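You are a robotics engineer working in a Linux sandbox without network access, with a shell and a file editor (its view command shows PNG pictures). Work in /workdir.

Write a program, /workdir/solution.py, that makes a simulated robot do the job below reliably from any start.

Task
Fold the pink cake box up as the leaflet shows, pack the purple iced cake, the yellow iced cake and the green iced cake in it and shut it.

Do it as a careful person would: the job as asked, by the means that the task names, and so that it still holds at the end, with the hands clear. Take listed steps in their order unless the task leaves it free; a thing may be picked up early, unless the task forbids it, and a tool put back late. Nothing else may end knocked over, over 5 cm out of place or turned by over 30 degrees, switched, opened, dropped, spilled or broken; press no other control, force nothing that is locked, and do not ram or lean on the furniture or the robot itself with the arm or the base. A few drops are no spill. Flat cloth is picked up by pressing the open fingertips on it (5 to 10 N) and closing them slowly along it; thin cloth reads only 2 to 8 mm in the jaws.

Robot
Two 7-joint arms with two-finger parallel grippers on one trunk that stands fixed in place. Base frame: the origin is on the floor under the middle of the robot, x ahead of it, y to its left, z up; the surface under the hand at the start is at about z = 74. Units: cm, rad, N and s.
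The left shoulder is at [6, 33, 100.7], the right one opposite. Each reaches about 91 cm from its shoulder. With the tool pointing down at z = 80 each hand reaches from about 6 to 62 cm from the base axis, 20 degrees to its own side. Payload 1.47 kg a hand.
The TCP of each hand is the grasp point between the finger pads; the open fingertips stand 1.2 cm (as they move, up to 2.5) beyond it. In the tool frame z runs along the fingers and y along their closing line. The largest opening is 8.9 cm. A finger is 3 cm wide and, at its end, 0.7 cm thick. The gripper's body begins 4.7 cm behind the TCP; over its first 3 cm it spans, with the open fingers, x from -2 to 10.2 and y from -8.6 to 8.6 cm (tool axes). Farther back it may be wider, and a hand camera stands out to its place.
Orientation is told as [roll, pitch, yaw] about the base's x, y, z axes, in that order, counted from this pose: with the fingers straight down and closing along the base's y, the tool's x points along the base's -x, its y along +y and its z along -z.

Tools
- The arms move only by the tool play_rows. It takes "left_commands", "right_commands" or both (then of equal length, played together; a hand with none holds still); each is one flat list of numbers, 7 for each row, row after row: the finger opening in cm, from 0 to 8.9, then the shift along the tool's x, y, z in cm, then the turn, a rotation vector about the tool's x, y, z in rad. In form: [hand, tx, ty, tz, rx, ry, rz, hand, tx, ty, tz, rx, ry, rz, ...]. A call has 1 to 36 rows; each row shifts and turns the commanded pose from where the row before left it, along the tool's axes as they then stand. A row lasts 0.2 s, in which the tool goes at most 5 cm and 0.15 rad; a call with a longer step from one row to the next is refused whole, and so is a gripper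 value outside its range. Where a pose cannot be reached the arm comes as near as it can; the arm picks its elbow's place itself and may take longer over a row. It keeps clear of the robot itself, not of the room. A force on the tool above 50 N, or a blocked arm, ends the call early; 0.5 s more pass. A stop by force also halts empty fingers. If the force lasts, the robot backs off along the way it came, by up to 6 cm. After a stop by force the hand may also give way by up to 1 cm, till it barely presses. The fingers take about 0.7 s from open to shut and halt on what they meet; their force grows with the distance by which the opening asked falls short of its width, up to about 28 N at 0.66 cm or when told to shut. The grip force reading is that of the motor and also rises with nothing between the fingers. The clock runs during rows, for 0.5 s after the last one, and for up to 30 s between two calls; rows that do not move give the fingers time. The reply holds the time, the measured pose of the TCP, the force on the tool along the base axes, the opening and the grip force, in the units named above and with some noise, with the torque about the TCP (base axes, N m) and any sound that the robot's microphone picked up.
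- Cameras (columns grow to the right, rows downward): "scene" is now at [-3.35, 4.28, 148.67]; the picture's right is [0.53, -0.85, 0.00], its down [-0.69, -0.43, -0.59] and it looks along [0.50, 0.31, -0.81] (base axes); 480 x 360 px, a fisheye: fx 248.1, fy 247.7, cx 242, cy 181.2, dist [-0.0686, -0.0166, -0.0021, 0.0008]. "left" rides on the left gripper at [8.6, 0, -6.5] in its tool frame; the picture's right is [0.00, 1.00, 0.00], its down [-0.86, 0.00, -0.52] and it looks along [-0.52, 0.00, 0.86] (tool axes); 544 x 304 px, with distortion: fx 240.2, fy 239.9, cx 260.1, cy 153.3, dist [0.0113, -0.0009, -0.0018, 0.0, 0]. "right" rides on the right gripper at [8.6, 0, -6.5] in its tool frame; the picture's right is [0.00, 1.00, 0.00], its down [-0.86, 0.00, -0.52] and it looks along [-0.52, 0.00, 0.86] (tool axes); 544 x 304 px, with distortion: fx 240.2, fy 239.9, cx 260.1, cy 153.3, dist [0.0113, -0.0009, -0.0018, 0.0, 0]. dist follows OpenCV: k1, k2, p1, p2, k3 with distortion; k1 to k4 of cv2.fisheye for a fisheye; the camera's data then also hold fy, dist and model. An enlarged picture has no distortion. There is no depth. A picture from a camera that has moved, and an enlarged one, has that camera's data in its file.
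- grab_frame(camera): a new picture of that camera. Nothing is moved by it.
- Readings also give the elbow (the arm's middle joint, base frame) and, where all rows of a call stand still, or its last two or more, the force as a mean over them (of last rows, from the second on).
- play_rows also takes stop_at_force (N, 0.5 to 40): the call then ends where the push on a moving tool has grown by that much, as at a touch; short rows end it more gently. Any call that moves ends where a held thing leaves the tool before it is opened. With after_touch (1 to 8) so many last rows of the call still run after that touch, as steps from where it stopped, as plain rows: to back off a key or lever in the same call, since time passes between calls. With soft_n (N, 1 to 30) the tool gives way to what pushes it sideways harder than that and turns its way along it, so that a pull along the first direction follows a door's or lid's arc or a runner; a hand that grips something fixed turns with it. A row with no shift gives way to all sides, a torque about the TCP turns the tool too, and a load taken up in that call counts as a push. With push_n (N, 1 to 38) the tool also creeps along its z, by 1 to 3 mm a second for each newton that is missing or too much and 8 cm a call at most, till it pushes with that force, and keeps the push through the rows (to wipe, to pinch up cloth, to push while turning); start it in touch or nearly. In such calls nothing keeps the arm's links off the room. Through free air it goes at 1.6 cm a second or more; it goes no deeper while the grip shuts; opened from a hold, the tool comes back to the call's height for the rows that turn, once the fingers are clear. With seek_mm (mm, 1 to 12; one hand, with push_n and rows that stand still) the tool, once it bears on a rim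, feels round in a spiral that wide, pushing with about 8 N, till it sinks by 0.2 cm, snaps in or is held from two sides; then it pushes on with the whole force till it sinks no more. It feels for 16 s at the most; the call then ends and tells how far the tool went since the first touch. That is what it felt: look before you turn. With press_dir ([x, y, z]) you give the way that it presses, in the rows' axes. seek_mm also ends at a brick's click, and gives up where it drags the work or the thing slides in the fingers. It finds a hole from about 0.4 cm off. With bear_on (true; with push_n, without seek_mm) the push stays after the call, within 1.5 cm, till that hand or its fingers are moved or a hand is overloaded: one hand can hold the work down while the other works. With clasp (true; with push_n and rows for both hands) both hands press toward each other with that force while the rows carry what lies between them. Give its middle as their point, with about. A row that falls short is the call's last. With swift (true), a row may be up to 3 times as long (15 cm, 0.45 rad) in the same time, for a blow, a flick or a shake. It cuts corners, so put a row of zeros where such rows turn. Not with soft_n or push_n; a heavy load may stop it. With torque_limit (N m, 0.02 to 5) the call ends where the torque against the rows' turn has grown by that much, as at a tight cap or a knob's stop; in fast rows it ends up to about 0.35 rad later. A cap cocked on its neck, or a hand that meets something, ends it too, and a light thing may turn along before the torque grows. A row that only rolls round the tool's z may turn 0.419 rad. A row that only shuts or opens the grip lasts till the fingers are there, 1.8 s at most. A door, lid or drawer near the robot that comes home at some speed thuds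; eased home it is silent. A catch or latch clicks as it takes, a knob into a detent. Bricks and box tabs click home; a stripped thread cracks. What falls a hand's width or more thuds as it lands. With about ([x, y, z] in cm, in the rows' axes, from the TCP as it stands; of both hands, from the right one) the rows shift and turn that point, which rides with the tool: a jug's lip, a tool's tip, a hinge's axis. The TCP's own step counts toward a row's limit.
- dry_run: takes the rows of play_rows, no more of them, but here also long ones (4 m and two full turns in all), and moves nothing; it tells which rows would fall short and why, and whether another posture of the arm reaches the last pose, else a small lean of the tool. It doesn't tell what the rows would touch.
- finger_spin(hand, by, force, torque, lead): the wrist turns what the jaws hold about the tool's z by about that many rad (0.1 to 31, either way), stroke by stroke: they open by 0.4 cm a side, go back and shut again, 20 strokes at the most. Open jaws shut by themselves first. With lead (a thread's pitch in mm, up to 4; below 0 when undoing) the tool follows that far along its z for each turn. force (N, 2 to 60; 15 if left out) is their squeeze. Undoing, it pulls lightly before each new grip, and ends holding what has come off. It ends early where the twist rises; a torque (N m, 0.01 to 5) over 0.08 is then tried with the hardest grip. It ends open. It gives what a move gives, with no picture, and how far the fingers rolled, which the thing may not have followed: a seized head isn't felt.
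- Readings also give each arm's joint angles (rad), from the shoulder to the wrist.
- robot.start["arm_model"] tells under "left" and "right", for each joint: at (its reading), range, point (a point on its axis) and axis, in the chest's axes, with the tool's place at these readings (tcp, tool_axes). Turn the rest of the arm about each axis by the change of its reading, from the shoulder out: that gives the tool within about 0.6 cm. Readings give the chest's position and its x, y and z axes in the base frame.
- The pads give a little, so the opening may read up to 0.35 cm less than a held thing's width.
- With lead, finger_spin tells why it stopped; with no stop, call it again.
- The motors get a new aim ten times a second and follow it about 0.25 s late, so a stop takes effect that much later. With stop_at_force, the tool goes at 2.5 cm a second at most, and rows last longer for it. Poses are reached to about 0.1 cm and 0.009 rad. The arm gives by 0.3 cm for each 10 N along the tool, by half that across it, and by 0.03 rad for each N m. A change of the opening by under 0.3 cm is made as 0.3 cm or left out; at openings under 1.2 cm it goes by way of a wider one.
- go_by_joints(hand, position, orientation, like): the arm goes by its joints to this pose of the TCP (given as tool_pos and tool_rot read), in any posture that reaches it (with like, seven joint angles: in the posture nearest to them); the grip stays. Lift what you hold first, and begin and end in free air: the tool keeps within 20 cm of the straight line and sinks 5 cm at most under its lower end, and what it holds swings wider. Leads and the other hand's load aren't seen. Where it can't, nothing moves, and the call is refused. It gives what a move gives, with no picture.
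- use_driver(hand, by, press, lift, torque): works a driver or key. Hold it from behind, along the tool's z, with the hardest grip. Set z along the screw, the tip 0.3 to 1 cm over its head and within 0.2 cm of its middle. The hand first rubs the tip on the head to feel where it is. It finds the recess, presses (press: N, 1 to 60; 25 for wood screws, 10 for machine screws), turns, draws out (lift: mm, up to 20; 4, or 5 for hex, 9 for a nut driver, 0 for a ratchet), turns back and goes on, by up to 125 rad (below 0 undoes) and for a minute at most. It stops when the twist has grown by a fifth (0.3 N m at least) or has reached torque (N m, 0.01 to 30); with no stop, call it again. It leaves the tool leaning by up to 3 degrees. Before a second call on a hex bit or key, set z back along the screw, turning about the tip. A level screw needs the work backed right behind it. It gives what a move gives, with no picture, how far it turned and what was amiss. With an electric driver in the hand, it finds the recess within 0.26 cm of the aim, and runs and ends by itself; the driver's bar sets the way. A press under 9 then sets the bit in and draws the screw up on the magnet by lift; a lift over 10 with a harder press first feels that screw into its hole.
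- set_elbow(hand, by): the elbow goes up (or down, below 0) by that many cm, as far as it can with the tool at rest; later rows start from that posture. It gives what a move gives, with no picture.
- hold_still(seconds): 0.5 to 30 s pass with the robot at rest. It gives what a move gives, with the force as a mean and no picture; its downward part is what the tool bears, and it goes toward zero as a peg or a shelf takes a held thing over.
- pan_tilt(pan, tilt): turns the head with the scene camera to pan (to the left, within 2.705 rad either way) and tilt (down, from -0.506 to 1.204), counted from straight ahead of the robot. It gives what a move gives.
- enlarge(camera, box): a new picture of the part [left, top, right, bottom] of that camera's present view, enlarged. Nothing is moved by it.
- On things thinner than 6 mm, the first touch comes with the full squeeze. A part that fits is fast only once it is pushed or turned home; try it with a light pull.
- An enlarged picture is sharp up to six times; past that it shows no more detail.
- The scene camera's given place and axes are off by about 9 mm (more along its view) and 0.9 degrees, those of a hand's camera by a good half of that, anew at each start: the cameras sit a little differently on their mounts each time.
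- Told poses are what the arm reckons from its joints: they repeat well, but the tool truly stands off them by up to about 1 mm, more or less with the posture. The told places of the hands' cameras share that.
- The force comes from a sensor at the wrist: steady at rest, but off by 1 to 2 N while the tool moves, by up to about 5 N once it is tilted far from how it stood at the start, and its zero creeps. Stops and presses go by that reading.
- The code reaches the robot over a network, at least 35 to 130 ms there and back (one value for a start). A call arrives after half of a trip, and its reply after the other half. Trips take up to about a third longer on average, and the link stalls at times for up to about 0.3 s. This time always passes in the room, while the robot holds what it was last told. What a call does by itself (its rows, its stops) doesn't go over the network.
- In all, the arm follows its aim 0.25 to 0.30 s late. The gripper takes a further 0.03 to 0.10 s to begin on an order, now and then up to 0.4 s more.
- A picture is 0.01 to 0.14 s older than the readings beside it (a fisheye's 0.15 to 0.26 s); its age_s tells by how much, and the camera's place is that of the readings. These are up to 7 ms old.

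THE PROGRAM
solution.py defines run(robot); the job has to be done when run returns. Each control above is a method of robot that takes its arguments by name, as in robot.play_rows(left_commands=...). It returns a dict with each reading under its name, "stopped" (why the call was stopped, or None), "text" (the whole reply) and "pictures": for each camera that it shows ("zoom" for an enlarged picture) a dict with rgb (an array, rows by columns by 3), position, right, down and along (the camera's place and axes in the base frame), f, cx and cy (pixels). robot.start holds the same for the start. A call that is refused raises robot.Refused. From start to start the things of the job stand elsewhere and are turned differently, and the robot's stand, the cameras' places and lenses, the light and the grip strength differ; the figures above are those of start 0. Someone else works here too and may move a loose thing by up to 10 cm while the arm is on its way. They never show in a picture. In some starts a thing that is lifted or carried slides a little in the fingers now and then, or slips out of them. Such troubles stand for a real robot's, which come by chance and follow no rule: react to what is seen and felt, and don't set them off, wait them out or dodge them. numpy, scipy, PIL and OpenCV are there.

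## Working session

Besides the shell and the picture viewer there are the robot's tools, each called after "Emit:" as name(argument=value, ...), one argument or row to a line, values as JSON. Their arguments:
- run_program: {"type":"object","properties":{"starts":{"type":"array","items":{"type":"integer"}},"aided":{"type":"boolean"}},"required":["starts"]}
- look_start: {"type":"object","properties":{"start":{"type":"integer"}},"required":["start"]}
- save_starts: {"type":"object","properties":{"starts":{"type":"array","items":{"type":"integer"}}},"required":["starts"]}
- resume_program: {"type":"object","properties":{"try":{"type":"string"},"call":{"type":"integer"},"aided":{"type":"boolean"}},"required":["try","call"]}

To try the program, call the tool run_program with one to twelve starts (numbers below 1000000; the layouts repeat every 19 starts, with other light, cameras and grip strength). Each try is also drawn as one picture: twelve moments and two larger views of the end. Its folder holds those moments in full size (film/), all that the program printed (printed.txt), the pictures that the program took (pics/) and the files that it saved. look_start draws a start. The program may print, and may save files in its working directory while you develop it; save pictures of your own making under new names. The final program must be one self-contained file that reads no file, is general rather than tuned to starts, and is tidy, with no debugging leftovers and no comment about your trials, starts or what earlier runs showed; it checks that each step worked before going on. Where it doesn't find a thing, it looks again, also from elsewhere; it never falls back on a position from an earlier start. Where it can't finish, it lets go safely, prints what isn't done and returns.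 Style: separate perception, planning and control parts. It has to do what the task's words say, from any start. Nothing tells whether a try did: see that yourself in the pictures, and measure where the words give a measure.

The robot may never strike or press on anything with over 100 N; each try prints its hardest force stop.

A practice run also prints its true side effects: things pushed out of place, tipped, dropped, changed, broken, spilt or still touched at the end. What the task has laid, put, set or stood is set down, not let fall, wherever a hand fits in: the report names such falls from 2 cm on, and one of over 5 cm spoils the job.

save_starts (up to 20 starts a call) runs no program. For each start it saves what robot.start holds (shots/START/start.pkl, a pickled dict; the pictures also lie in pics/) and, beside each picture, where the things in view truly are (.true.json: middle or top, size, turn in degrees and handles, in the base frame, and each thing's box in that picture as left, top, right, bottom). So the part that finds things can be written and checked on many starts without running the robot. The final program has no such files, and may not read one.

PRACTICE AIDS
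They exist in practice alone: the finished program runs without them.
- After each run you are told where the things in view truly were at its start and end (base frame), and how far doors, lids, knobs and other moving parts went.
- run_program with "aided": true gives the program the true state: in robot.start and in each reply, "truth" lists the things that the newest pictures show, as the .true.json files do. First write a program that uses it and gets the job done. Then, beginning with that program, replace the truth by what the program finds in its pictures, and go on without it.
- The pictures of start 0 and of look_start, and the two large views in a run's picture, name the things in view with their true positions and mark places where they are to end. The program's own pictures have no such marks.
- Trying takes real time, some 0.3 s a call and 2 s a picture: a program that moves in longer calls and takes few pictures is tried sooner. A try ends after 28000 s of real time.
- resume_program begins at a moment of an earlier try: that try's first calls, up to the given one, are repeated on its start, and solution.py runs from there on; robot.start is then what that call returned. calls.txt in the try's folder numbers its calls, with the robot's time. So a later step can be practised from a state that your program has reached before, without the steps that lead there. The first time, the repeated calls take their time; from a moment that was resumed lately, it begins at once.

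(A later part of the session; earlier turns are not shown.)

Emit:
run_program(
  starts=[15,1,12,18],
  aided=true,
)

```text
start 15: the program ran to its end; ended at 732 s after 441 calls; force stops 0; side effects: none; picture: runs/052_start15/film.png
truly, at the start (base frame, cm): pink cake box middle [55.6, 18.4, 74.1], turned -79.0 degrees; purple iced cake middle [52.5, 40.1, 75.2], turned -140.0 degrees; pink cake box inside top [55.8, 18.5, 74.3], turned -79.0 degrees; yellow iced cake middle [43.6, 43.1, 75.2], turned 116.0 degrees; green iced cake middle [69.0, -6.3, 75.2], turned -78.0 degrees; pink cake box left front ear middle [44.6, 27.2, 74.1], turned to -0.0 degrees (shut 90.0, open 0.0); pink cake box right front ear middle [48.9, 6.1, 74.1], turned to -0.0 degrees (shut 90.0, open 0.0); pink cake box inner wall middle [42.1, 15.7, 74.1], turned to 0.0 degrees (shut 90.0, open 0.0); pink cake box wall top middle [44.5, 16.2, 74.1], turned to -0.0 degrees (shut 90.0, open 0.0); pink cake box right side middle [57.7, 7.8, 74.1], turned to 0.0 degrees (shut 90.0, open 0.0); pink cake box left side middle [53.5, 29.0, 74.1], turned to 0.0 degrees (shut 90.0, open 0.0); pink cake box front wall middle [46.9, 16.7, 74.1], turned to -0.0 degrees (shut 90.0, open 0.0); pink cake box right back ear middle [66.3, 9.6, 74.1], turned to 0.0 degrees (shut 90.0, open 0.0); pink cake box left back ear middle [62.1, 30.7, 74.1], turned to 0.0 degrees (shut 90.0, open 0.0); pink cake box back wall middle [64.3, 20.2, 74.1], turned to -0.0 degrees (shut 90.0, open 0.0); pink cake box right lid wing middle [74.6, 12.2, 74.1], turned to 0.0 degrees (shut 90.0, open 0.0)
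truly, at the end (base frame, cm): pink cake box middle [50.0, 2.4, 74.1], turned -3.0 degrees; purple iced cake middle [52.5, 40.1, 75.2], turned -140.0 degrees; pink cake box inside top [50.0, 2.6, 74.3], turned -3.0 degrees; yellow iced cake middle [43.6, 43.1, 75.2], turned 116.0 degrees; green iced cake middle [69.1, -19.4, 75.2], turned -90.0 degrees; pink cake box right back ear middle [56.6, 8.7, 76.4], turned to 83.9 degrees (shut 90.0, open 0.0); pink cake box left back ear middle [44.0, 9.3, 76.4], turned to 83.4 degrees (shut 90.0, open 0.0); pink cake box back wall middle [50.4, 11.2, 74.2], turned to 0.0 degrees (shut 90.0, open 0.0); pink cake box right side middle [58.8, 2.0, 76.3], turned to 87.6 degrees (shut 90.0, open 0.0); pink cake box left side middle [41.3, 2.8, 76.3], turned to 87.3 degrees (shut 90.0, open 0.0); pink cake box lid middle [50.8, 19.5, 74.2], turned to -0.1 degrees (shut 90.0, open 0.0); pink cake box inner wall middle [49.7, -4.9, 79.4], turned to 40.9 degrees (shut 90.0, open 0.0); pink cake box right front ear middle [55.7, -4.4, 76.4], turned to 85.3 degrees (shut 90.0, open 0.0); pink cake box left front ear middle [43.7, -3.8, 76.4], turned to 85.1 degrees (shut 90.0, open 0.0); pink cake box wall top middle [49.6, -6.8, 77.9], turned to 53.3 degrees (shut 90.0, open 0.0); pink cake box front wall middle [49.6, -5.6, 75.9], turned to 52.1 degrees (shut 90.0, open 0.0)
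truly, parts that move: pink cake box left front ear turns from 90 (shut) to 0 (open) degrees: -0 at the start, -29.1 to 140.1 on the way, 85.1 at the end; pink cake box right front ear turns from 90 (shut) to 0 (open) degrees: -0 at the start, -31.5 to 137.7 on the way, 85.3 at the end; pink cake box inner wall turns from 90 (shut) to 0 (open) degrees: 0 at the start, 0 to 79.6 on the way, 40.9 at the end; pink cake box wall top turns from 90 (shut) to 0 (open) degrees: -0 at the start, -0 to 96.3 on the way, 53.3 at the end; pink cake box right side turns from 90 (shut) to 0 (open) degrees: 0 at the start, -0.1 to 147.4 on the way, 87.6 at the end; pink cake box left side turns from 90 (shut) to 0 (open) degrees: 0 at the start, 0 to 146.8 on the way, 87.3 at the end; pink cake box front wall turns from 90 (shut) to 0 (open) degrees: -0 at the start, -0.1 to 92.9 on the way, 52.1 at the end; pink cake box right back ear turns from 90 (shut) to 0 (open) degrees: 0 at the start, -31.4 to 143.2 on the way, 83.9 at the end
Could not fold the near back ear: the box is not where it was, and is not to be seen
Could not roll the inner wall over the ears: the tabs did not click home
Could not roll the inner wall over the ears: the tabs did not click home
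Not done: roll the inner wall over the ears, fold the near wing, fold the far wing, fold the flap, raise the back wall, pack the purple cake, pack the yellow cake, pack the green cake, shut the lid
END [441 732s] real 818

start 1: the program ran to its end; ended at 491 s after 410 calls; force stops 0; side effects: none; picture: runs/052_start1/film.png
truly, at the start (base frame, cm): pink cake box middle [60.1, 19.2, 74.1], turned 96.0 degrees; purple iced cake middle [52.6, 49.0, 75.2], turned -54.0 degrees; pink cake box inside top [60.0, 19.2, 74.3], turned 96.0 degrees; yellow iced cake middle [58.7, 38.5, 75.2], turned -39.0 degrees; green iced cake middle [46.0, -1.4, 75.2], turned -129.0 degrees; pink cake box right lid wing middle [41.9, 27.2, 74.1], turned to 0.0 degrees (shut 90.0, open 0.0); pink cake box right back ear middle [50.4, 29.1, 74.1], turned to 0.0 degrees (shut 90.0, open 0.0); pink cake box left lid wing middle [43.8, 7.7, 74.1], turned to 0.0 degrees (shut 90.0, open 0.0); pink cake box left back ear middle [52.5, 7.6, 74.1], turned to 0.0 degrees (shut 90.0, open 0.0); pink cake box lid flap middle [35.3, 16.7, 74.1], turned to 0.0 degrees (shut 90.0, open 0.0); pink cake box lid middle [43.1, 17.5, 74.1], turned to -0.0 degrees (shut 90.0, open 0.0); pink cake box left side middle [61.2, 8.4, 74.1], turned to 0.0 degrees (shut 90.0, open 0.0); pink cake box right side middle [59.1, 30.0, 74.1], turned to 0.0 degrees (shut 90.0, open 0.0); pink cake box back wall middle [51.3, 18.3, 74.1], turned to -0.0 degrees (shut 90.0, open 0.0); pink cake box left front ear middle [70.2, 9.3, 74.1], turned to -0.0 degrees (shut 90.0, open 0.0); napkin middle [63.1, -24.4, 75.9], its own corners [[61.6, -27.1, 74.0], [52.6, -22.7, 74.1], [61.8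, -15.9, 74.6], [75.9, -31.4, 74.1]], 24% lying open
truly, at the end (base frame, cm): pink cake box middle [50.1, 11.5, 74.2], turned 5.0 degrees; purple iced cake middle [52.6, 49.0, 75.2], turned -54.0 degrees; pink cake box inside top [50.1, 11.7, 74.3], turned 5.0 degrees; yellow iced cake middle [60.6, 46.7, 75.2], turned -87.0 degrees; green iced cake middle [40.6, -10.4, 75.2], turned -91.0 degrees; pink cake box back wall middle [49.4, 20.3, 74.2], turned to -0.0 degrees (shut 90.0, open 0.0); pink cake box wall top middle [51.0, 0.2, 74.2], turned to 0.2 degrees (shut 90.0, open 0.0); pink cake box front wall middle [50.8, 2.7, 74.2], turned to -0.0 degrees (shut 90.0, open 0.0); pink cake box inner wall middle [51.2, -2.2, 74.2], turned to 0.0 degrees (shut 90.0, open 0.0); pink cake box lid middle [48.8, 28.6, 74.2], turned to 0.0 degrees (shut 90.0, open 0.0); pink cake box left front ear middle [40.1, 1.7, 74.2], turned to 0.0 degrees (shut 90.0, open 0.0); pink cake box left back ear middle [38.7, 19.4, 74.2], turned to 0.4 degrees (shut 90.0, open 0.0); pink cake box right back ear middle [60.2, 21.1, 74.2], turned to 0.2 degrees (shut 90.0, open 0.0); pink cake box left lid wing middle [39.0, 28.1, 74.2], turned to 0.2 degrees (shut 90.0, open 0.0); pink cake box right lid wing middle [58.5, 29.6, 74.2], turned to 0.2 degrees (shut 90.0, open 0.0); pink cake box right front ear middle [61.6, 3.4, 74.2], turned to 0.0 degrees (shut 90.0, open 0.0)
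truly, parts that move: pink cake box right lid wing turns from 90 (shut) to 0 (open) degrees: 0 at the start, 0 to 0.2 on the way, 0.2 at the end; pink cake box right back ear turns from 90 (shut) to 0 (open) degrees: 0 at the start, 0 to 0.2 on the way, 0.2 at the end; pink cake box left lid wing turns from 90 (shut) to 0 (open) degrees: 0 at the start, 0 to 0.3 on the way, 0.2 at the end; pink cake box left back ear turns from 90 (shut) to 0 (open) degrees: 0 at the start, 0 to 0.4 on the way, 0.4 at the end; pink cake box lid flap turns from 90 (shut) to 0 (open) degrees: 0 at the start, 0 to 0 on the way, 0 at the end; pink cake box lid turns from 90 (shut) to 0 (open) degrees: -0 at the start, -0 to 0.1 on the way, 0 at the end; pink cake box left side turns from 90 (shut) to 0 (open) degrees: 0 at the start, -0.1 to 0 on the way, 0 at the end; pink cake box right side turns from 90 (shut) to 0 (open) degrees: 0 at the start, 0 to 0.1 on the way, 0.1 at the end
Could not slide the blank into place: the blank does not get there
Could not slide the blank into place: the blank does not get there
Not done: slide the blank into place, fold the near side, fold the far side, fold the far back ear, fold the near back ear, fold the far front ear, fold the near front ear, raise the front wall, roll the inner wall over the ears, fold the near wing, fold the far wing, fold the flap, raise the back wall, pack the purple cake, pack the yellow cake, pack the green cake, shut the lid
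END [410 491s] real 566

start 12: the program ran to its end; ended at 192 s after 134 calls; force stops 0; side effects: none; picture: runs/052_start12/film.png
truly, at the start (base frame, cm): pink cake box middle [42.9, 19.6, 74.1], turned -128.0 degrees; purple iced cake middle [32.0, 46.2, 75.2], turned 37.0 degrees; pink cake box inside top [43.0, 19.4, 74.3], turned -128.0 degrees; yellow iced cake middle [50.1, 37.5, 75.2], turned -14.0 degrees; green iced cake middle [33.0, -1.6, 75.2], turned 155.0 degrees; pink cake box right back ear middle [43.0, 5.7, 74.1], turned to 0.0 degrees (shut 90.0, open 0.0); pink cake box right lid wing middle [50.4, 1.1, 74.1], turned to 0.0 degrees (shut 90.0, open 0.0); pink cake box inner wall middle [32.1, 28.1, 74.1], turned to 0.0 degrees (shut 90.0, open 0.0); pink cake box back wall middle [49.8, 14.1, 74.1], turned to -0.0 degrees (shut 90.0, open 0.0); pink cake box lid middle [56.3, 8.9, 74.1], turned to -0.0 degrees (shut 90.0, open 0.0); pink cake box right side middle [36.1, 11.1, 74.1], turned to 0.0 degrees (shut 90.0, open 0.0); pink cake box wall top middle [34.0, 26.6, 74.1], turned to -0.0 degrees (shut 90.0, open 0.0); pink cake box front wall middle [35.9, 25.0, 74.1], turned to -0.0 degrees (shut 90.0, open 0.0); pink cake box left front ear middle [42.5, 33.6, 74.1], turned to -0.0 degrees (shut 90.0, open 0.0); pink cake box lid flap middle [62.4, 4.0, 74.1], turned to 0.0 degrees (shut 90.0, open 0.0); pink cake box left lid wing middle [62.6, 16.4, 74.1], turned to 0.0 degrees (shut 90.0, open 0.0)
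truly, at the end (base frame, cm): pink cake box middle [37.2, 11.0, 74.2], turned -63.0 degrees; purple iced cake middle [32.0, 46.2, 75.2], turned 37.0 degrees; pink cake box inside top [37.3, 11.1, 74.3], turned -63.0 degrees; yellow iced cake middle [50.3, 42.1, 75.2], turned -90.0 degrees; green iced cake middle [32.3, -14.9, 75.2], turned 90.0 degrees; pink cake box left side middle [32.2, 20.6, 74.1], turned to -0.0 degrees (shut 90.0, open 0.0); pink cake box left front ear middle [24.2, 16.5, 74.2], turned to 0.1 degrees (shut 90.0, open 0.0); pink cake box left back ear middle [40.1, 24.6, 74.2], turned to 0.3 degrees (shut 90.0, open 0.0); pink cake box front wall middle [29.3, 6.9, 74.2], turned to 0.1 degrees (shut 90.0, open 0.0); pink cake box back wall middle [45.0, 15.0, 74.2], turned to 0.0 degrees (shut 90.0, open 0.0); pink cake box wall top middle [27.1, 5.8, 74.2], turned to 0.4 degrees (shut 90.0, open 0.0); pink cake box inner wall middle [24.9, 4.7, 74.2], turned to 0.0 degrees (shut 90.0, open 0.0); pink cake box left lid wing middle [48.2, 27.6, 74.2], turned to 0.0 degrees (shut 90.0, open 0.0); pink cake box right side middle [42.1, 1.4, 74.2], turned to -0.0 degrees (shut 90.0, open 0.0); pink cake box lid middle [52.4, 18.8, 74.2], turned to 0.0 degrees (shut 90.0, open 0.0); pink cake box right front ear middle [34.1, -2.8, 74.2], turned to 1.3 degrees (shut 90.0, open 0.0)
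truly, parts that move: pink cake box right back ear turns from 90 (shut) to 0 (open) degrees: 0 at the start, 0 to 0.9 on the way, 0.9 at the end; pink cake box right lid wing turns from 90 (shut) to 0 (open) degrees: 0 at the start, 0 to 0 on the way, 0 at the end; pink cake box inner wall turns from 90 (shut) to 0 (open) degrees: 0 at the start, 0 to 0 on the way, 0 at the end; pink cake box back wall turns from 90 (shut) to 0 (open) degrees: -0 at the start, -0 to -0 on the way, 0 at the end; pink cake box lid turns from 90 (shut) to 0 (open) degrees: -0 at the start, -0 to -0 on the way, 0 at the end; pink cake box right side turns from 90 (shut) to 0 (open) degrees: 0 at the start, -0.1 to 0 on the way, -0 at the end; pink cake box wall top turns from 90 (shut) to 0 (open) degrees: -0 at the start, -0 to 0.4 on the way, 0.4 at the end; pink cake box front wall turns from 90 (shut) to 0 (open) degrees: -0 at the start, -0 to 0.1 on the way, 0.1 at the end
Could not slide the blank into place: stopped in row 4 (left hand): the arm was blocked (forearm on something outside); the commanded pose is now the measured one
Could not slide the blank into place: stopped in row 4 (left hand): the arm was blocked (forearm on something outside); the commanded pose is now the measured one
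Not done: slide the blank into place, fold the near side, fold the far side, fold the far back ear, fold the near back ear, fold the far front ear, fold the near front ear, raise the front wall, roll the inner wall over the ears, fold the near wing, fold the far wing, fold the flap, raise the back wall, pack the purple cake, pack the yellow cake, pack the green cake, shut the lid
END [134 192s] real 240

start 18: the program ran to its end; ended at 682 s after 465 calls; force stops 1, the hardest at 50 N; side effects: none; picture: runs/052_start18/film.png
truly, at the start (base frame, cm): pink cake box middle [47.5, 12.4, 74.1], turned -70.0 degrees; purple iced cake middle [45.3, 31.1, 75.2], turned -51.0 degrees; pink cake box inside top [47.7, 12.4, 74.3], turned -70.0 degrees; yellow iced cake middle [38.7, 41.2, 75.2], turned -82.0 degrees; green iced cake middle [50.7, -7.1, 75.2], turned -174.0 degrees; pink cake box left back ear middle [52.0, 25.5, 74.1], turned to 0.0 degrees (shut 90.0, open 0.0); pink cake box left side middle [43.8, 22.5, 74.1], turned to 0.0 degrees (shut 90.0, open 0.0); pink cake box left lid wing middle [60.5, 27.6, 74.1], turned to 0.0 degrees (shut 90.0, open 0.0); pink cake box right front ear middle [42.8, -0.9, 74.1], turned to -0.0 degrees (shut 90.0, open 0.0); pink cake box left front ear middle [35.3, 19.4, 74.1], turned to -0.0 degrees (shut 90.0, open 0.0); pink cake box right side middle [51.3, 2.2, 74.1], turned to 0.0 degrees (shut 90.0, open 0.0); pink cake box front wall middle [39.2, 9.3, 74.1], turned to -0.0 degrees (shut 90.0, open 0.0); pink cake box wall top middle [36.9, 8.5, 74.1], turned to -0.0 degrees (shut 90.0, open 0.0); pink cake box inner wall middle [34.6, 7.6, 74.1], turned to 0.0 degrees (shut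 90.0, open 0.0); pink cake box right back ear middle [59.5, 5.3, 74.1], turned to 0.0 degrees (shut 90.0, open 0.0); pink cake box back wall middle [55.8, 15.4, 74.1], turned to -0.0 degrees (shut 90.0, open 0.0)
truly, at the end (base frame, cm): pink cake box middle [47.2, 2.6, 74.1], turned -3.0 degrees; purple iced cake middle [45.8, 37.3, 75.2], turned -91.0 degrees; pink cake box inside top [47.2, 2.8, 74.3], turned -3.0 degrees; yellow iced cake middle [38.7, 41.2, 75.2], turned -82.0 degrees; green iced cake middle [55.8, -19.7, 75.2], turned -90.0 degrees; pink cake box right back ear middle [53.8, 8.8, 76.3], turned to 85.1 degrees (shut 90.0, open 0.0); pink cake box left back ear middle [41.3, 9.5, 76.4], turned to 85.0 degrees (shut 90.0, open 0.0); pink cake box back wall middle [47.7, 11.5, 74.2], turned to 0.0 degrees (shut 90.0, open 0.0); pink cake box right side middle [55.9, 2.2, 76.3], turned to 89.5 degrees (shut 90.0, open 0.0); pink cake box left side middle [38.5, 3.1, 76.3], turned to 88.4 degrees (shut 90.0, open 0.0); pink cake box lid middle [48.1, 19.7, 74.2], turned to -0.0 degrees (shut 90.0, open 0.0); pink cake box inner wall middle [46.8, -4.9, 79.1], turned to 72.4 degrees (shut 90.0, open 0.0); pink cake box right front ear middle [52.9, -4.1, 76.3], turned to 86.7 degrees (shut 90.0, open 0.0); pink cake box left front ear middle [40.9, -3.6, 76.4], turned to 85.9 degrees (shut 90.0, open 0.0); pink cake box front wall middle [46.8, -5.4, 75.8], turned to 51.4 degrees (shut 90.0, open 0.0); pink cake box wall top middle [46.8, -6.7, 77.9], turned to 29.2 degrees (shut 90.0, open 0.0)
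truly, parts that move: pink cake box left back ear turns from 90 (shut) to 0 (open) degrees: 0 at the start, -40.3 to 144.5 on the way, 85 at the end; pink cake box left side turns from 90 (shut) to 0 (open) degrees: 0 at the start, 0 to 149.5 on the way, 88.4 at the end; pink cake box left lid wing turns from 90 (shut) to 0 (open) degrees: 0 at the start, 0 to 0.4 on the way, 0.3 at the end; pink cake box right front ear turns from 90 (shut) to 0 (open) degrees: -0 at the start, -54.5 to 135.9 on the way, 86.7 at the end; pink cake box left front ear turns from 90 (shut) to 0 (open) degrees: -0 at the start, -40.4 to 139.5 on the way, 85.9 at the end; pink cake box right side turns from 90 (shut) to 0 (open) degrees: 0 at the start, 0 to 153.5 on the way, 89.5 at the end; pink cake box front wall turns from 90 (shut) to 0 (open) degrees: -0 at the start, -0.1 to 92 on the way, 51.4 at the end; pink cake box wall top turns from 90 (shut) to 0 (open) degrees: -0 at the start, -0 to 62.4 on the way, 29.2 at the end
Could not slide the blank into place: stopped in row 7 (right hand): the force on the tool passed its limit at 50 N (the readings are from after the stop); the commanded pose is now the measured one
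Could not roll the inner wall over the ears: the tabs did not click home
Could not roll the inner wall over the ears: the tabs did not click home
Not done: roll the inner wall over the ears, fold the near wing, fold the far wing, fold the flap, raise the back wall, pack the purple cake, pack the yellow cake, pack the green cake, shut the lid
END [465 682s] real 774
```

```bash
cd /workdir; cat src/p1.py src/p3.py
```

```text
"""Fold the pink cake box, pack the three iced cakes in it and shut it.

The flat blank is slid round until its front points to the robot's right. One hand then holds it down while
the other raises each panel and bends it past upright, so that it springs back to where it belongs.

Parts: geometry, perception, planning, control, the job. Lengths are in cm, angles in degrees.
Box frame: origin on the table under the middle of the floor, y toward the lid, z up.
"""
import re
from collections import namedtuple
from contextlib import suppress

import cv2
import numpy as np
from scipy.spatial.transform import Rotation

# ======================================================================================================
# Geometry
# ======================================================================================================

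LEFT, RIGHT, SCENE = 'left', 'right', 'scene'
CAKES = ('purple', 'yellow', 'green')
NOMINAL_TABLE = 74.0
HALF = 0.135            # half the card's thickness
WALL = 4.3              # height of the walls
HALF_WIDTH, HALF_DEPTH = 8.65, 6.65
LID = 12.3              # from the lid's hinge to its flap


class Trouble(Exception):
    """A step could not be done."""


def vec(*parts):
    return np.array(parts, float)


UP = vec(0, 0, 1)


def cos(angle):
    return np.cos(np.radians(angle))


def sin(angle):
    return np.sin(np.radians(angle))


def ray(angle):
    return vec(cos(angle), sin(angle))


def level(angle):
    return vec(cos(angle), sin(angle), 0)


def heading(x, y):
    return np.degrees(np.arctan2(y, x))


def wrap(angle, lowest=-180, period=360):
    return (angle - lowest) % period + lowest


def norm(v):
    return np.linalg.norm(v, axis=-1)


def turn(axis, angle):
    return Rotation.from_rotvec(np.radians(angle) * np.asarray(axis, float)).as_matrix()


class Frame:
    """A place and heading on the table."""

    def __init__(self, x, y, z, yaw=0.0):
        self.origin, self.yaw, self.rot = vec(x, y, z), yaw, turn(UP, yaw)

    def to_world(self, points):
        return self.origin + np.asarray(points, float) @ self.rot.T

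    def to_local(self, points):
        return (np.asarray(points, float) - self.origin) @ self.rot


Panel = namedtuple('Panel', 'parent hinge outward outline')


def lay_out_blank():
    """The panels of the flat blank, parents first. 'near' is the -x half, 'far' the +x half."""
    def strip(name, parent, start, end, width, end_width=None):
        end_width = end_width or width
        panels[name] = Panel(parent, vec(0, start, 0), vec(0, np.sign(end - start), 0),
                             vec((-width, start, 0), (width, start, 0), (end_width, end, 0), (-end_width, end, 0)))

    def pair(name, parent, hinge, outward, outline):
        for half, sign in (('near ', -1), ('far ', 1)):
            mirror = vec(sign, 1, 1)
            panels[half + name] = Panel(parent if parent in panels else half + parent, vec(*hinge, 0) * mirror,
                                        vec(*outward, 0) * mirror, vec(*[(*p, 0) for p in outline]) * mirror)

    panels = {}
    strip('floor', None, -HALF_DEPTH, HALF_DEPTH, HALF_WIDTH)
    strip('front wall', 'floor', -HALF_DEPTH, -10.95, 8.8)
    strip('wall top', 'front wall', -10.95, -11.6, 8.5)
    strip('inner wall', 'wall top', -11.6, -15.8, 8.3, 8.15)
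    strip('back wall', 'floor', HALF_DEPTH, 10.95, 8.7)
    strip('lid', 'back wall', 10.95, 23.25, 8.25)
    strip('flap', 'lid', 23.25, 26.8, 7.7, 6.6)
    pair('side', 'floor', (HALF_WIDTH, 0), (1, 0), [(8.65, -6.4), (12.95, -6.4), (12.95, 6.4), (8.65, 6.4)])
    pair('front ear', 'side', (10.9, -6.4), (0, -1),
         [(9.0, -6.4), (12.8, -6.4), (12.8, -10.3), (12.1, -11.95), (9.0, -11.95)])
    pair('back ear', 'side', (10.9, 6.4), (0, 1), [(9.0, 6.4), (12.8, 6.4), (12.8, 9.9), (12.1, 11.3), (9.0, 11.3)])
    pair('wing', 'lid', (8.25, 19), (1, 0),
         [(8.25, 11.6), (9.6, 12.0), (10.9, 13.3), (11.75, 15.5), (11.75, 21.3), (8.25, 22.6)])
    return panels


PANELS = lay_out_blank()
BLANK = np.vstack([panel.outline for panel in PANELS.values()])
MIDDLE = (BLANK.min(0) + BLANK.max(0)) / 2
TRAY = {'near side': 90, 'far side': 90, 'near front ear': 90, 'far front ear': 90,
        'front wall': 89, 'wall top': 81, 'inner wall': 98}
SHUT = {'back wall': 88, 'lid': 92, 'flap': 87}


def fold_up(angles):
    """For each panel the (rotation, shift) that takes its place on the blank to its place on the folded box."""
    placed = {'floor': (np.eye(3), HALF * UP)}
    for name, panel in PANELS.items():
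        if panel.parent:
            rot, shift = placed[panel.parent]
            own = turn(np.cross(panel.outward, UP), angles[name])
            placed[name] = (rot @ own, shift + rot @ (panel.hinge - own @ panel.hinge))
    return placed


class Box:
    """What is known of the box: its frame, its crease angles, and which of those are only roughly known."""

    def __init__(self, frame):
        self.frame = frame
        self.angles = dict.fromkeys(PANELS, 0.0)
        self.loose = set()

    def set_angle(self, name, angle, loose=True):
        self.angles[name] = angle
        (self.loose.add if loose else self.loose.discard)(name)

    def is_firm(self, name):
        return name is None or (name not in self.loose and self.is_firm(PANELS[name].parent))

    def slabs(self, angles=None):
        """For each panel its two faces in the world: an array of (face, corner, xyz)."""
        faces = vec(HALF, -HALF)[:, None, None] * UP
        return {name: self.frame.to_world((PANELS[name].outline + faces) @ rot.T + shift)
                for name, (rot, shift) in fold_up(angles or self.angles).items()}




# ======================================================================================================
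# Planning
# ======================================================================================================

# A hand's pose: the point between the fingertips, the tool's axes and the opening. None means "as before".
Pose = namedtuple('Pose', 'tip rot gap', defaults=(None, None, None))
STAY = Pose()
POINTING_DOWN = np.diag([-1.0, 1.0, -1.0])
CAMERA_PLACE, CAMERA_AXIS = vec(8.6, 0, -6.5), vec(-0.52, 0, 0.854)
WRIST = 24.7            # from the TCP back to the wrist
REACH = 71              # from the shoulder to the wrist


def stance(yaw, lean=0, toward=0):
    """Tool axes with the wrist leant toward a bearing. At yaw -180 the jaws close along y, the camera at +x."""
    return turn(level(toward + 90), lean) @ turn(UP, yaw) @ POINTING_DOWN


def tip_length(gap):
    """How far the fingertips stand beyond the TCP."""
    return np.sqrt(30.25 - (gap / 2 - 0.92) ** 2) - 2.96


def trace(start, ways, step, swing):
    """Cut the straight lines through some poses into rows."""
    path = []
    for way in ways:
        end = Pose(*[old if new is None else new for old, new in zip(start, way)])
        shift, opening = end.tip - start.tip, end.gap - start.gap
        twist = Rotation.from_matrix(start.rot.T @ end.rot).as_rotvec()
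        count = int(max(norm(shift) / step, norm(twist) / swing, abs(opening) / 2.5)) + 1
        path += [Pose(start.tip + t * shift, start.rot @ Rotation.from_rotvec(t * twist).as_matrix(),
                      start.gap + t * opening) for t in np.arange(1, count + 1) / count]
        start = end
    return path


class Arm:
    """An arm's kinematics, for choosing postures with the elbow up and the joints off their limits."""

    def __init__(self, start, side):
        model, chest, axes = start['arm_model'][side], vec(*start['chest position']), vec(*start['chest axes'])
        self.zero, (self.lowest, self.highest) = vec(*model['at']), vec(*model['range']).T
        self.points, self.axes = chest + model['point'] @ axes, model['axis'] @ axes
        self.tcp, self.rot = chest + model['tcp'] @ axes, (model['tool_axes'] @ axes).T
        self.shoulder = self.points[0]

    def forward(self, joints):
        turns = Rotation.from_rotvec(self.axes * (joints - self.zero)[:, None]).as_matrix()
        rot, shift, points, axes = np.eye(3), np.zeros(3), np.zeros((7, 3)), np.zeros((7, 3))
        for i in range(7):
            points[i], axes[i] = rot @ self.points[i] + shift, rot @ self.axes[i]
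            rot = rot @ turns[i]
            shift = points[i] - rot @ self.points[i]
        return rot @ self.tcp + shift, rot @ self.rot, points, axes

    def swivel(self, joints):
        shoulder, _, _, elbow, wrist = self.forward(joints)[2][:5]
        along = (wrist - shoulder) / norm(wrist - shoulder)
        top = UP - along * along[2]
        return np.arctan2((elbow - shoulder) @ np.cross(top, along), (elbow - shoulder) @ top)

    def solve(self, tcp, rot, swivel, joints):
        for _ in range(30):
            at, axes_at, points, axes = self.forward(joints)
            now = self.swivel(joints)
            error = np.r_[(tcp - at) / 30, Rotation.from_matrix(rot @ axes_at.T).as_rotvec(), swivel - now]
            if np.abs(error).max() < 1e-3:
                return wrap(joints, -np.pi, 2 * np.pi)
            swivel_slope = [(self.swivel(joints + 1e-4 * step) - now) / 1e-4 for step in np.eye(7)[:4]] + [0] * 3
            slope = np.vstack([np.cross(axes, at - points).T / 30, axes.T, swivel_slope])
            change = slope.T @ np.linalg.solve(slope @ slope.T + 1e-4 * np.eye(7), error)
            joints = joints + change * min(1, 0.5 / np.abs(change).max())
        return None

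    def posture(self, tcp, rot, present, wall):
        x, y, _ = tcp - WRIST * rot[:, 2] - self.shoulder
        best = (np.inf, None)
        for swivel in (0, -20, 20, -40):
            for wrist in ((0, 0.9), (0, -0.7), (1.4, 0.7), (-1.4, 0.7)):
                if best[0] < abs(swivel) / 40:
                    continue
                guess = vec(np.arctan2(y, x) * self.axes[0, 2], 0.4, 0, 1.9, *wrist, 0)
                joints = self.solve(tcp, rot, np.radians(swivel), guess)
                margin = 0 if joints is None else np.minimum(joints - self.lowest, self.highest - joints).min()
                if margin > 0.05:
                    cost = (abs(swivel) / 40 + 6 * max(0, 0.5 - margin) + 0.1 * np.abs(joints - present).sum()
                            + 0.3 * abs(joints[4]) + 3 * max(0, 0.4 - abs(joints[5]))
                            + max(0, self.forward(joints)[2][2:, 1].max() + 12 - wall))
                    best = min(best, (cost, joints), key=lambda option: option[0])
        return best[1]


def view_pose(target, bearing, height, shoulder):
    """A pose whose camera looks at the target from that bearing, or from as near to it as the arm reaches."""
    rot, camera = stance(bearing - 180), target + height * (UP + 0.6 * level(bearing))
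    stretch = camera - rot @ (CAMERA_PLACE + WRIST * UP) - shoulder
    camera = camera - stretch * (1, 1, 0) * max(0, 1 - (REACH - 5) / norm(stretch))
    rot = Rotation.from_rotvec(np.cross(rot @ CAMERA_AXIS, (target - camera) / norm(target - camera))).as_matrix() @ rot
    return Pose(camera - rot @ (CAMERA_PLACE - tip_length(8.9) * UP), rot, 8.9)


# ------------------------------------------------------------------------------ laying out the table

def work_frame(table, height):
    """Where the box is folded: in reach of both hands, with room for them all round."""
    x = max(table.front + 15, min(47, table.far - 28))
    y = min(table.left - 47, max(8, table.right + 28))
    return Frame(x, y, height)


def slide_path(start, goal, table):
    """The frames that the blank goes through: it shifts to the goal early, while it turns about its middle."""
    swing, first, last = wrap(goal.yaw - start.yaw), start.to_world(MIDDLE), goal.to_world(MIDDLE)
    frames = [start]
    for t in np.linspace(0, 1, int(max(abs(swing) / 3, norm(last - first) / 0.4)) + 3)[1:]:
        yaw = start.yaw + t * swing
        frame = Frame(*(first + min(1, 2.5 * t) * (last - first) - turn(UP, yaw) @ MIDDLE), yaw)
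        frame.origin[0] -= max(0, frame.to_world(BLANK)[:, 0].max() + 2 - table.far)
        frames.append(frame)
    return frames


def first_stroke(frames):
    """As many of the frames as the hands can turn the blank through without stepping round."""
    strokes = 1 + abs(wrap(frames[-1].yaw - frames[0].yaw)) // 66
    return frames[:int(np.ceil(len(frames) / strokes))]


def slide_spots(frames):
    """Where on the blank the left and the right fingertip press to take it through these frames."""
    spot = 10.5 * level(90 - frames[len(frames) // 2].yaw)
    return {LEFT: spot, RIGHT: -spot}


def out_of_the_way(points, frames, margin=0.0):
    """Which points lie clear of the sliding blank, and of the hands that fold it in its last frame."""
    x, y, _ = frames[-1].to_local(points).T
    clear = (y > 32.5 + margin) | ((y < -20 - margin) & (np.abs(x) > 7 + margin))
    bearings = np.transpose([level(bearing) for bearing in range(0, 360, 10)])
    for frame in frames:
        clear &= (frame.to_local(points) @ bearings - (BLANK @ bearings).max(0)).max(-1) > 3.8 + margin
    return clear


Grasp = namedtuple('Grasp', 'yaw open shut lengthwise')


def hand_room(centre, yaw, gap, table, low, high):
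    """The least room round a hand that stands at a cake: to the walls, to low points and to high ones."""
    axes = stance(yaw)[:2, :2].T
    fingers = centre[:2] + vec(*[(x, y * (gap / 2 + 0.8)) for x in (-1.5, 1.5) for y in (-1, 1)]) @ axes
    body = centre[:2] + vec((10.2, 1.6), (10.2, -1.6), (2, 8.6), (2, -8.6), (-2, 8.6), (-2, -8.6), (-6, 0)) @ axes
    rooms = [table.left + 1 - body[:, 1].max(), table.far - body[:, 0].max()]
    rooms += [norm(fingers - point[:2]).min() - 3 for point in low]
    rooms += [norm(np.vstack([body, fingers]) - point[:2]).min() - 1.5 for point in high]
    return min(rooms)


def plan_grasp(cake, shoulder, table, low, high):
    """Take the cake by its ends if the hand has room for that, else by its sides."""
    forearm = heading(*(cake.centre - shoulder)[:2])
    options = []
    for quarter in range(4):
        bearing = wrap(cake.yaw + 90 * quarter)
        if abs(wrap(bearing - forearm)) < 150:
            grasp = Grasp(bearing - 180, *((8, 5.4, True) if quarter % 2 else (6.4, 3.75, False)))
            room = hand_room(cake.centre, grasp.yaw, grasp.open, table, low, high)
            options.append((min(room, 1.5) + 0.7 * grasp.lengthwise - abs(bearing) / 1000, grasp))
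    return max(options)[1]


def parking_spot(cake, side, shoulder, frames, table, others):
    """The nearest free spot on that hand's side of the box where the cake can be taken by its ends again."""
    spots = table.free_spots(6)
    spots = spots[out_of_the_way(spots, frames, 1.5) & (norm((spots - shoulder)[:, :2]) < REACH - 6)]
    for spot in spots[np.argsort(norm(spots - cake.centre))]:
        own_side = (spot[1] > frames[-1].origin[1]) == (side == LEFT)
        if own_side and all(norm(spot - other) > 8 for other in others) \
                and hand_room(spot, -180, 8, table, others, []) > 2.4:
            return spot
    raise Trouble('there is no free spot for a cake')


SLOTS = (vec(-4.8, 0.6, 2 * HALF), vec(0, 0.6, 2 * HALF), vec(4.8, 0.6, 2 * HALF))
GRIP_HEIGHT = 0.6       # of the fingertips over a held cake's foot


def route_to_slot(start, slot):
    """Way points of a cake's foot (box frame): low over the table, round the raised lid, then over the wall.
    The hand has room to turn at the second one."""
    if start[1] > 0:
        lane = np.clip(start[1], 30, 35)
        approach = [(start[0], lane, 3), (15.5, lane, 3), (15.5, slot[1] + 3, 3), (12.5, slot[1], 5.2)]
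    else:
        approach = [(start[0], -16, 3), (slot[0], -16, 3), (slot[0], -11.5, 5.2)]
    return vec(*approach, (*slot[:2], 5.2))


# ------------------------------------------------------------------------------------ folding strokes

# One hand holds the box down while the other folds: which hand, where, how it stands and how it pulls.
Hold = namedtuple('Hold', 'side spot rot pull')
FLOOR_FAR = Hold(LEFT, vec(2, 0, 0), stance(-180, 45, 60), vec(5, 0))
FLOOR_NEAR = Hold(RIGHT, vec(-1, 0, 0), stance(-30, 45, -120), vec(-5, 0))
FLOOR_BACK = Hold(LEFT, vec(0, 2.5, 0), stance(-180, 38, 90), vec(0, 0))
LID_FAR = Hold(RIGHT, vec(2, 17.5, 0), stance(-180, 45, -80), vec(5, 0))
LID_NEAR = Hold(RIGHT, vec(-2, 17.5, 0), stance(-180, 45, -100), vec(-5, 0))
LID_BACK = Hold(RIGHT, vec(0, 12.5, 0), stance(-180, 42, -90), vec(0, -4))

# A crease keeps half of its bend, and a little more if it is held there for some seconds. The flap is left
# short of square, so that it bears on the inner wall and keeps the lid shut.
Fold = namedtuple('Fold', 'hold yaw bend dwell least')
FOLDS = {
    'near side': Fold(FLOOR_FAR, -270, 146, 8, 82),
    'far side': Fold(FLOOR_NEAR, -90, 146, 8, 82),
    'far back ear': Fold(FLOOR_NEAR, -90, 150, 8, 70),
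    'near back ear': Fold(FLOOR_NEAR, -90, 150, 8, 70),
    'far front ear': Fold(FLOOR_BACK, -270, 145, 8, 70),
    'near front ear': Fold(FLOOR_BACK, -270, 145, 8, 70),
    'near wing': Fold(LID_FAR, -90, 153, 8, 84),
    'far wing': Fold(LID_NEAR, -90, 153, 8, 84),
    'flap': Fold(LID_BACK, -180, 120, 0.5, 50),
}


class Lever:
    """Poses in which the pad of the outer finger works on a panel that turns about a level hinge."""
    GAP = 3.0

    def __init__(self, name, yaw, length=None):
        panel = PANELS[name]
        self.hinge, self.outward = panel.hinge, panel.outward
        self.length = length or ((panel.outline - panel.hinge) @ panel.outward).max()
        self.rot = stance(yaw, 10, heading(*panel.outward[:2]))
        self.pad = self.rot[:, 1] * np.sign(self.rot[:, 1] @ self.outward) * self.GAP / 2

    def at(self, out, up):
        return Pose(self.hinge + out * self.outward + up * UP - self.pad, self.rot, self.GAP)

    def place(self, pose):
        point = pose.tip + self.pad - self.hinge
        return vec(point @ self.outward, point[2])

    def under_edge(self, angle, depth=0.9, shortening=0):
        out, up = (self.length - shortening) * ray(angle)
        return self.at(out + 0.18 * depth, max(up - depth, 0.2))

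    def on_face(self, angle):
        return self.at(*((self.length - 0.9) * ray(angle) + 0.15 * ray(angle - 90) + (0, HALF)))


def ear_pose(name, yaw, angle, gap=0, up=0):
    """The shut fingers against the outer face of an ear that stands at that angle."""
    mirror = np.sign(PANELS[name].hinge)
    along, face = mirror * level(90 + angle), mirror * level(angle)
    lean, upright = np.interp(angle, (45, 90), (8, 0)), stance(yaw)
    finger = 1.5 * abs(face @ upright[:, 0]) + (1.15 + 0.016 * lean) * abs(face @ upright[:, 1])
    tip = mirror * (HALF_WIDTH, 6.4, 0) + 3.4 * along + (HALF + gap + finger) * face + (0.5 + up + 0.02 * lean) * UP
    return Pose(tip, stance(yaw, lean, 90 - 90 * mirror[0]), 0)


# The front wall is rolled in the plane x = 0; points are (y, z) from its foot.

def jaws(outer, inner):
    """The pose that puts the two fingertips at these points."""
    y, z = (outer + inner) / 2
    return Pose(vec(0, y - HALF_DEPTH, z), stance(-180, heading(*(inner - outer)), -90), norm(inner - outer))


def on_inner_wall(wall, roll, distance, lean=0):
    """Where the inner fingertip bears on the inner wall, rolled that far from a front wall at that angle."""
    chain = WALL * ray(180 - wall) + 0.65 * ray(180 - wall - min(0.8 * roll, 88)) + distance * ray(180 - wall - roll)
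    return chain + (0, HALF) + (HALF + 0.65 * max(0, sin(wall + roll + lean))) * ray(270 - wall - roll)


def one_finger(point, lean):
    return jaws(point - 4.4 * ray(lean), point)


def pushing_over():
    """The inner fingertip stands the front wall up and tips the inner wall over the ears."""
    stages = [(wall, wall / 8, 58) for wall in (45, 60, 75, 90)] + [(91, 35, 58), (91, 60, 52), (91, 85, 40),
                                                                    (90, 110, 25)]
    return [one_finger(on_inner_wall(wall, roll, 2.9, lean), lean) for wall, roll, lean in stages]


def straddle(wall, roll, height, distance):
    return jaws(vec(0, HALF) + height * ray(180 - wall) + HALF * ray(270 - wall), on_inner_wall(wall, roll, distance))


def squeeze(gap, height):
    return jaws(vec(-HALF, height), vec(gap - HALF, height))


# The lid is worked in the same plane; points are (y, z) in the box frame.

def on_lid(wall, lid, distance, off=HALF):
    return vec(HALF_DEPTH, HALF) + WALL * ray(wall) + distance * ray(wall + lid) + off * ray(wall + lid - 90)


def lifting_flap(angle):
    """The jaws hold the flap and have raised the lid's end to that angle."""
    lean = 0.42 * angle
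    return Pose(vec(0, *(on_lid(0.8 * angle, 0.27 * angle, LID, 0) + 1.47 * ray(90 + lean))), stance(-180, lean, -90))


def pushing_lid(wall, lid, distance=10.4):
    """The shut fingers behind the lid: as a ramp under its end at first, then with their tip on its face."""
    lean = np.interp(wall + lid, (15, 60), (28, 45))
    if wall + lid + lean < 90:
        tip = on_lid(wall, lid, LID + HALF) - 0.9 * ray(180 - lean) - (LID + HALF - distance) * ray(90 - lean)
    else:
        tip = on_lid(wall, lid, distance) + 0.65 * ray(-lean) * np.sign(sin(wall + lid + lean))
    return Pose(vec(0, *tip), stance(-180, lean, 90), 0)


def guiding_flap(lid, flap, distance, gap=0):
    """The shut fingers bend the flap in, with the back wall upright and the lid at that angle."""
    angle = 90 + lid + flap
    point = on_lid(90, lid, LID, 0) + distance * ray(angle) + (HALF + gap) * ray(angle - 90)
    return Pose(vec(0, *(point - 0.65 * ray(55))), stance(-180, 55, -90), 0)
```

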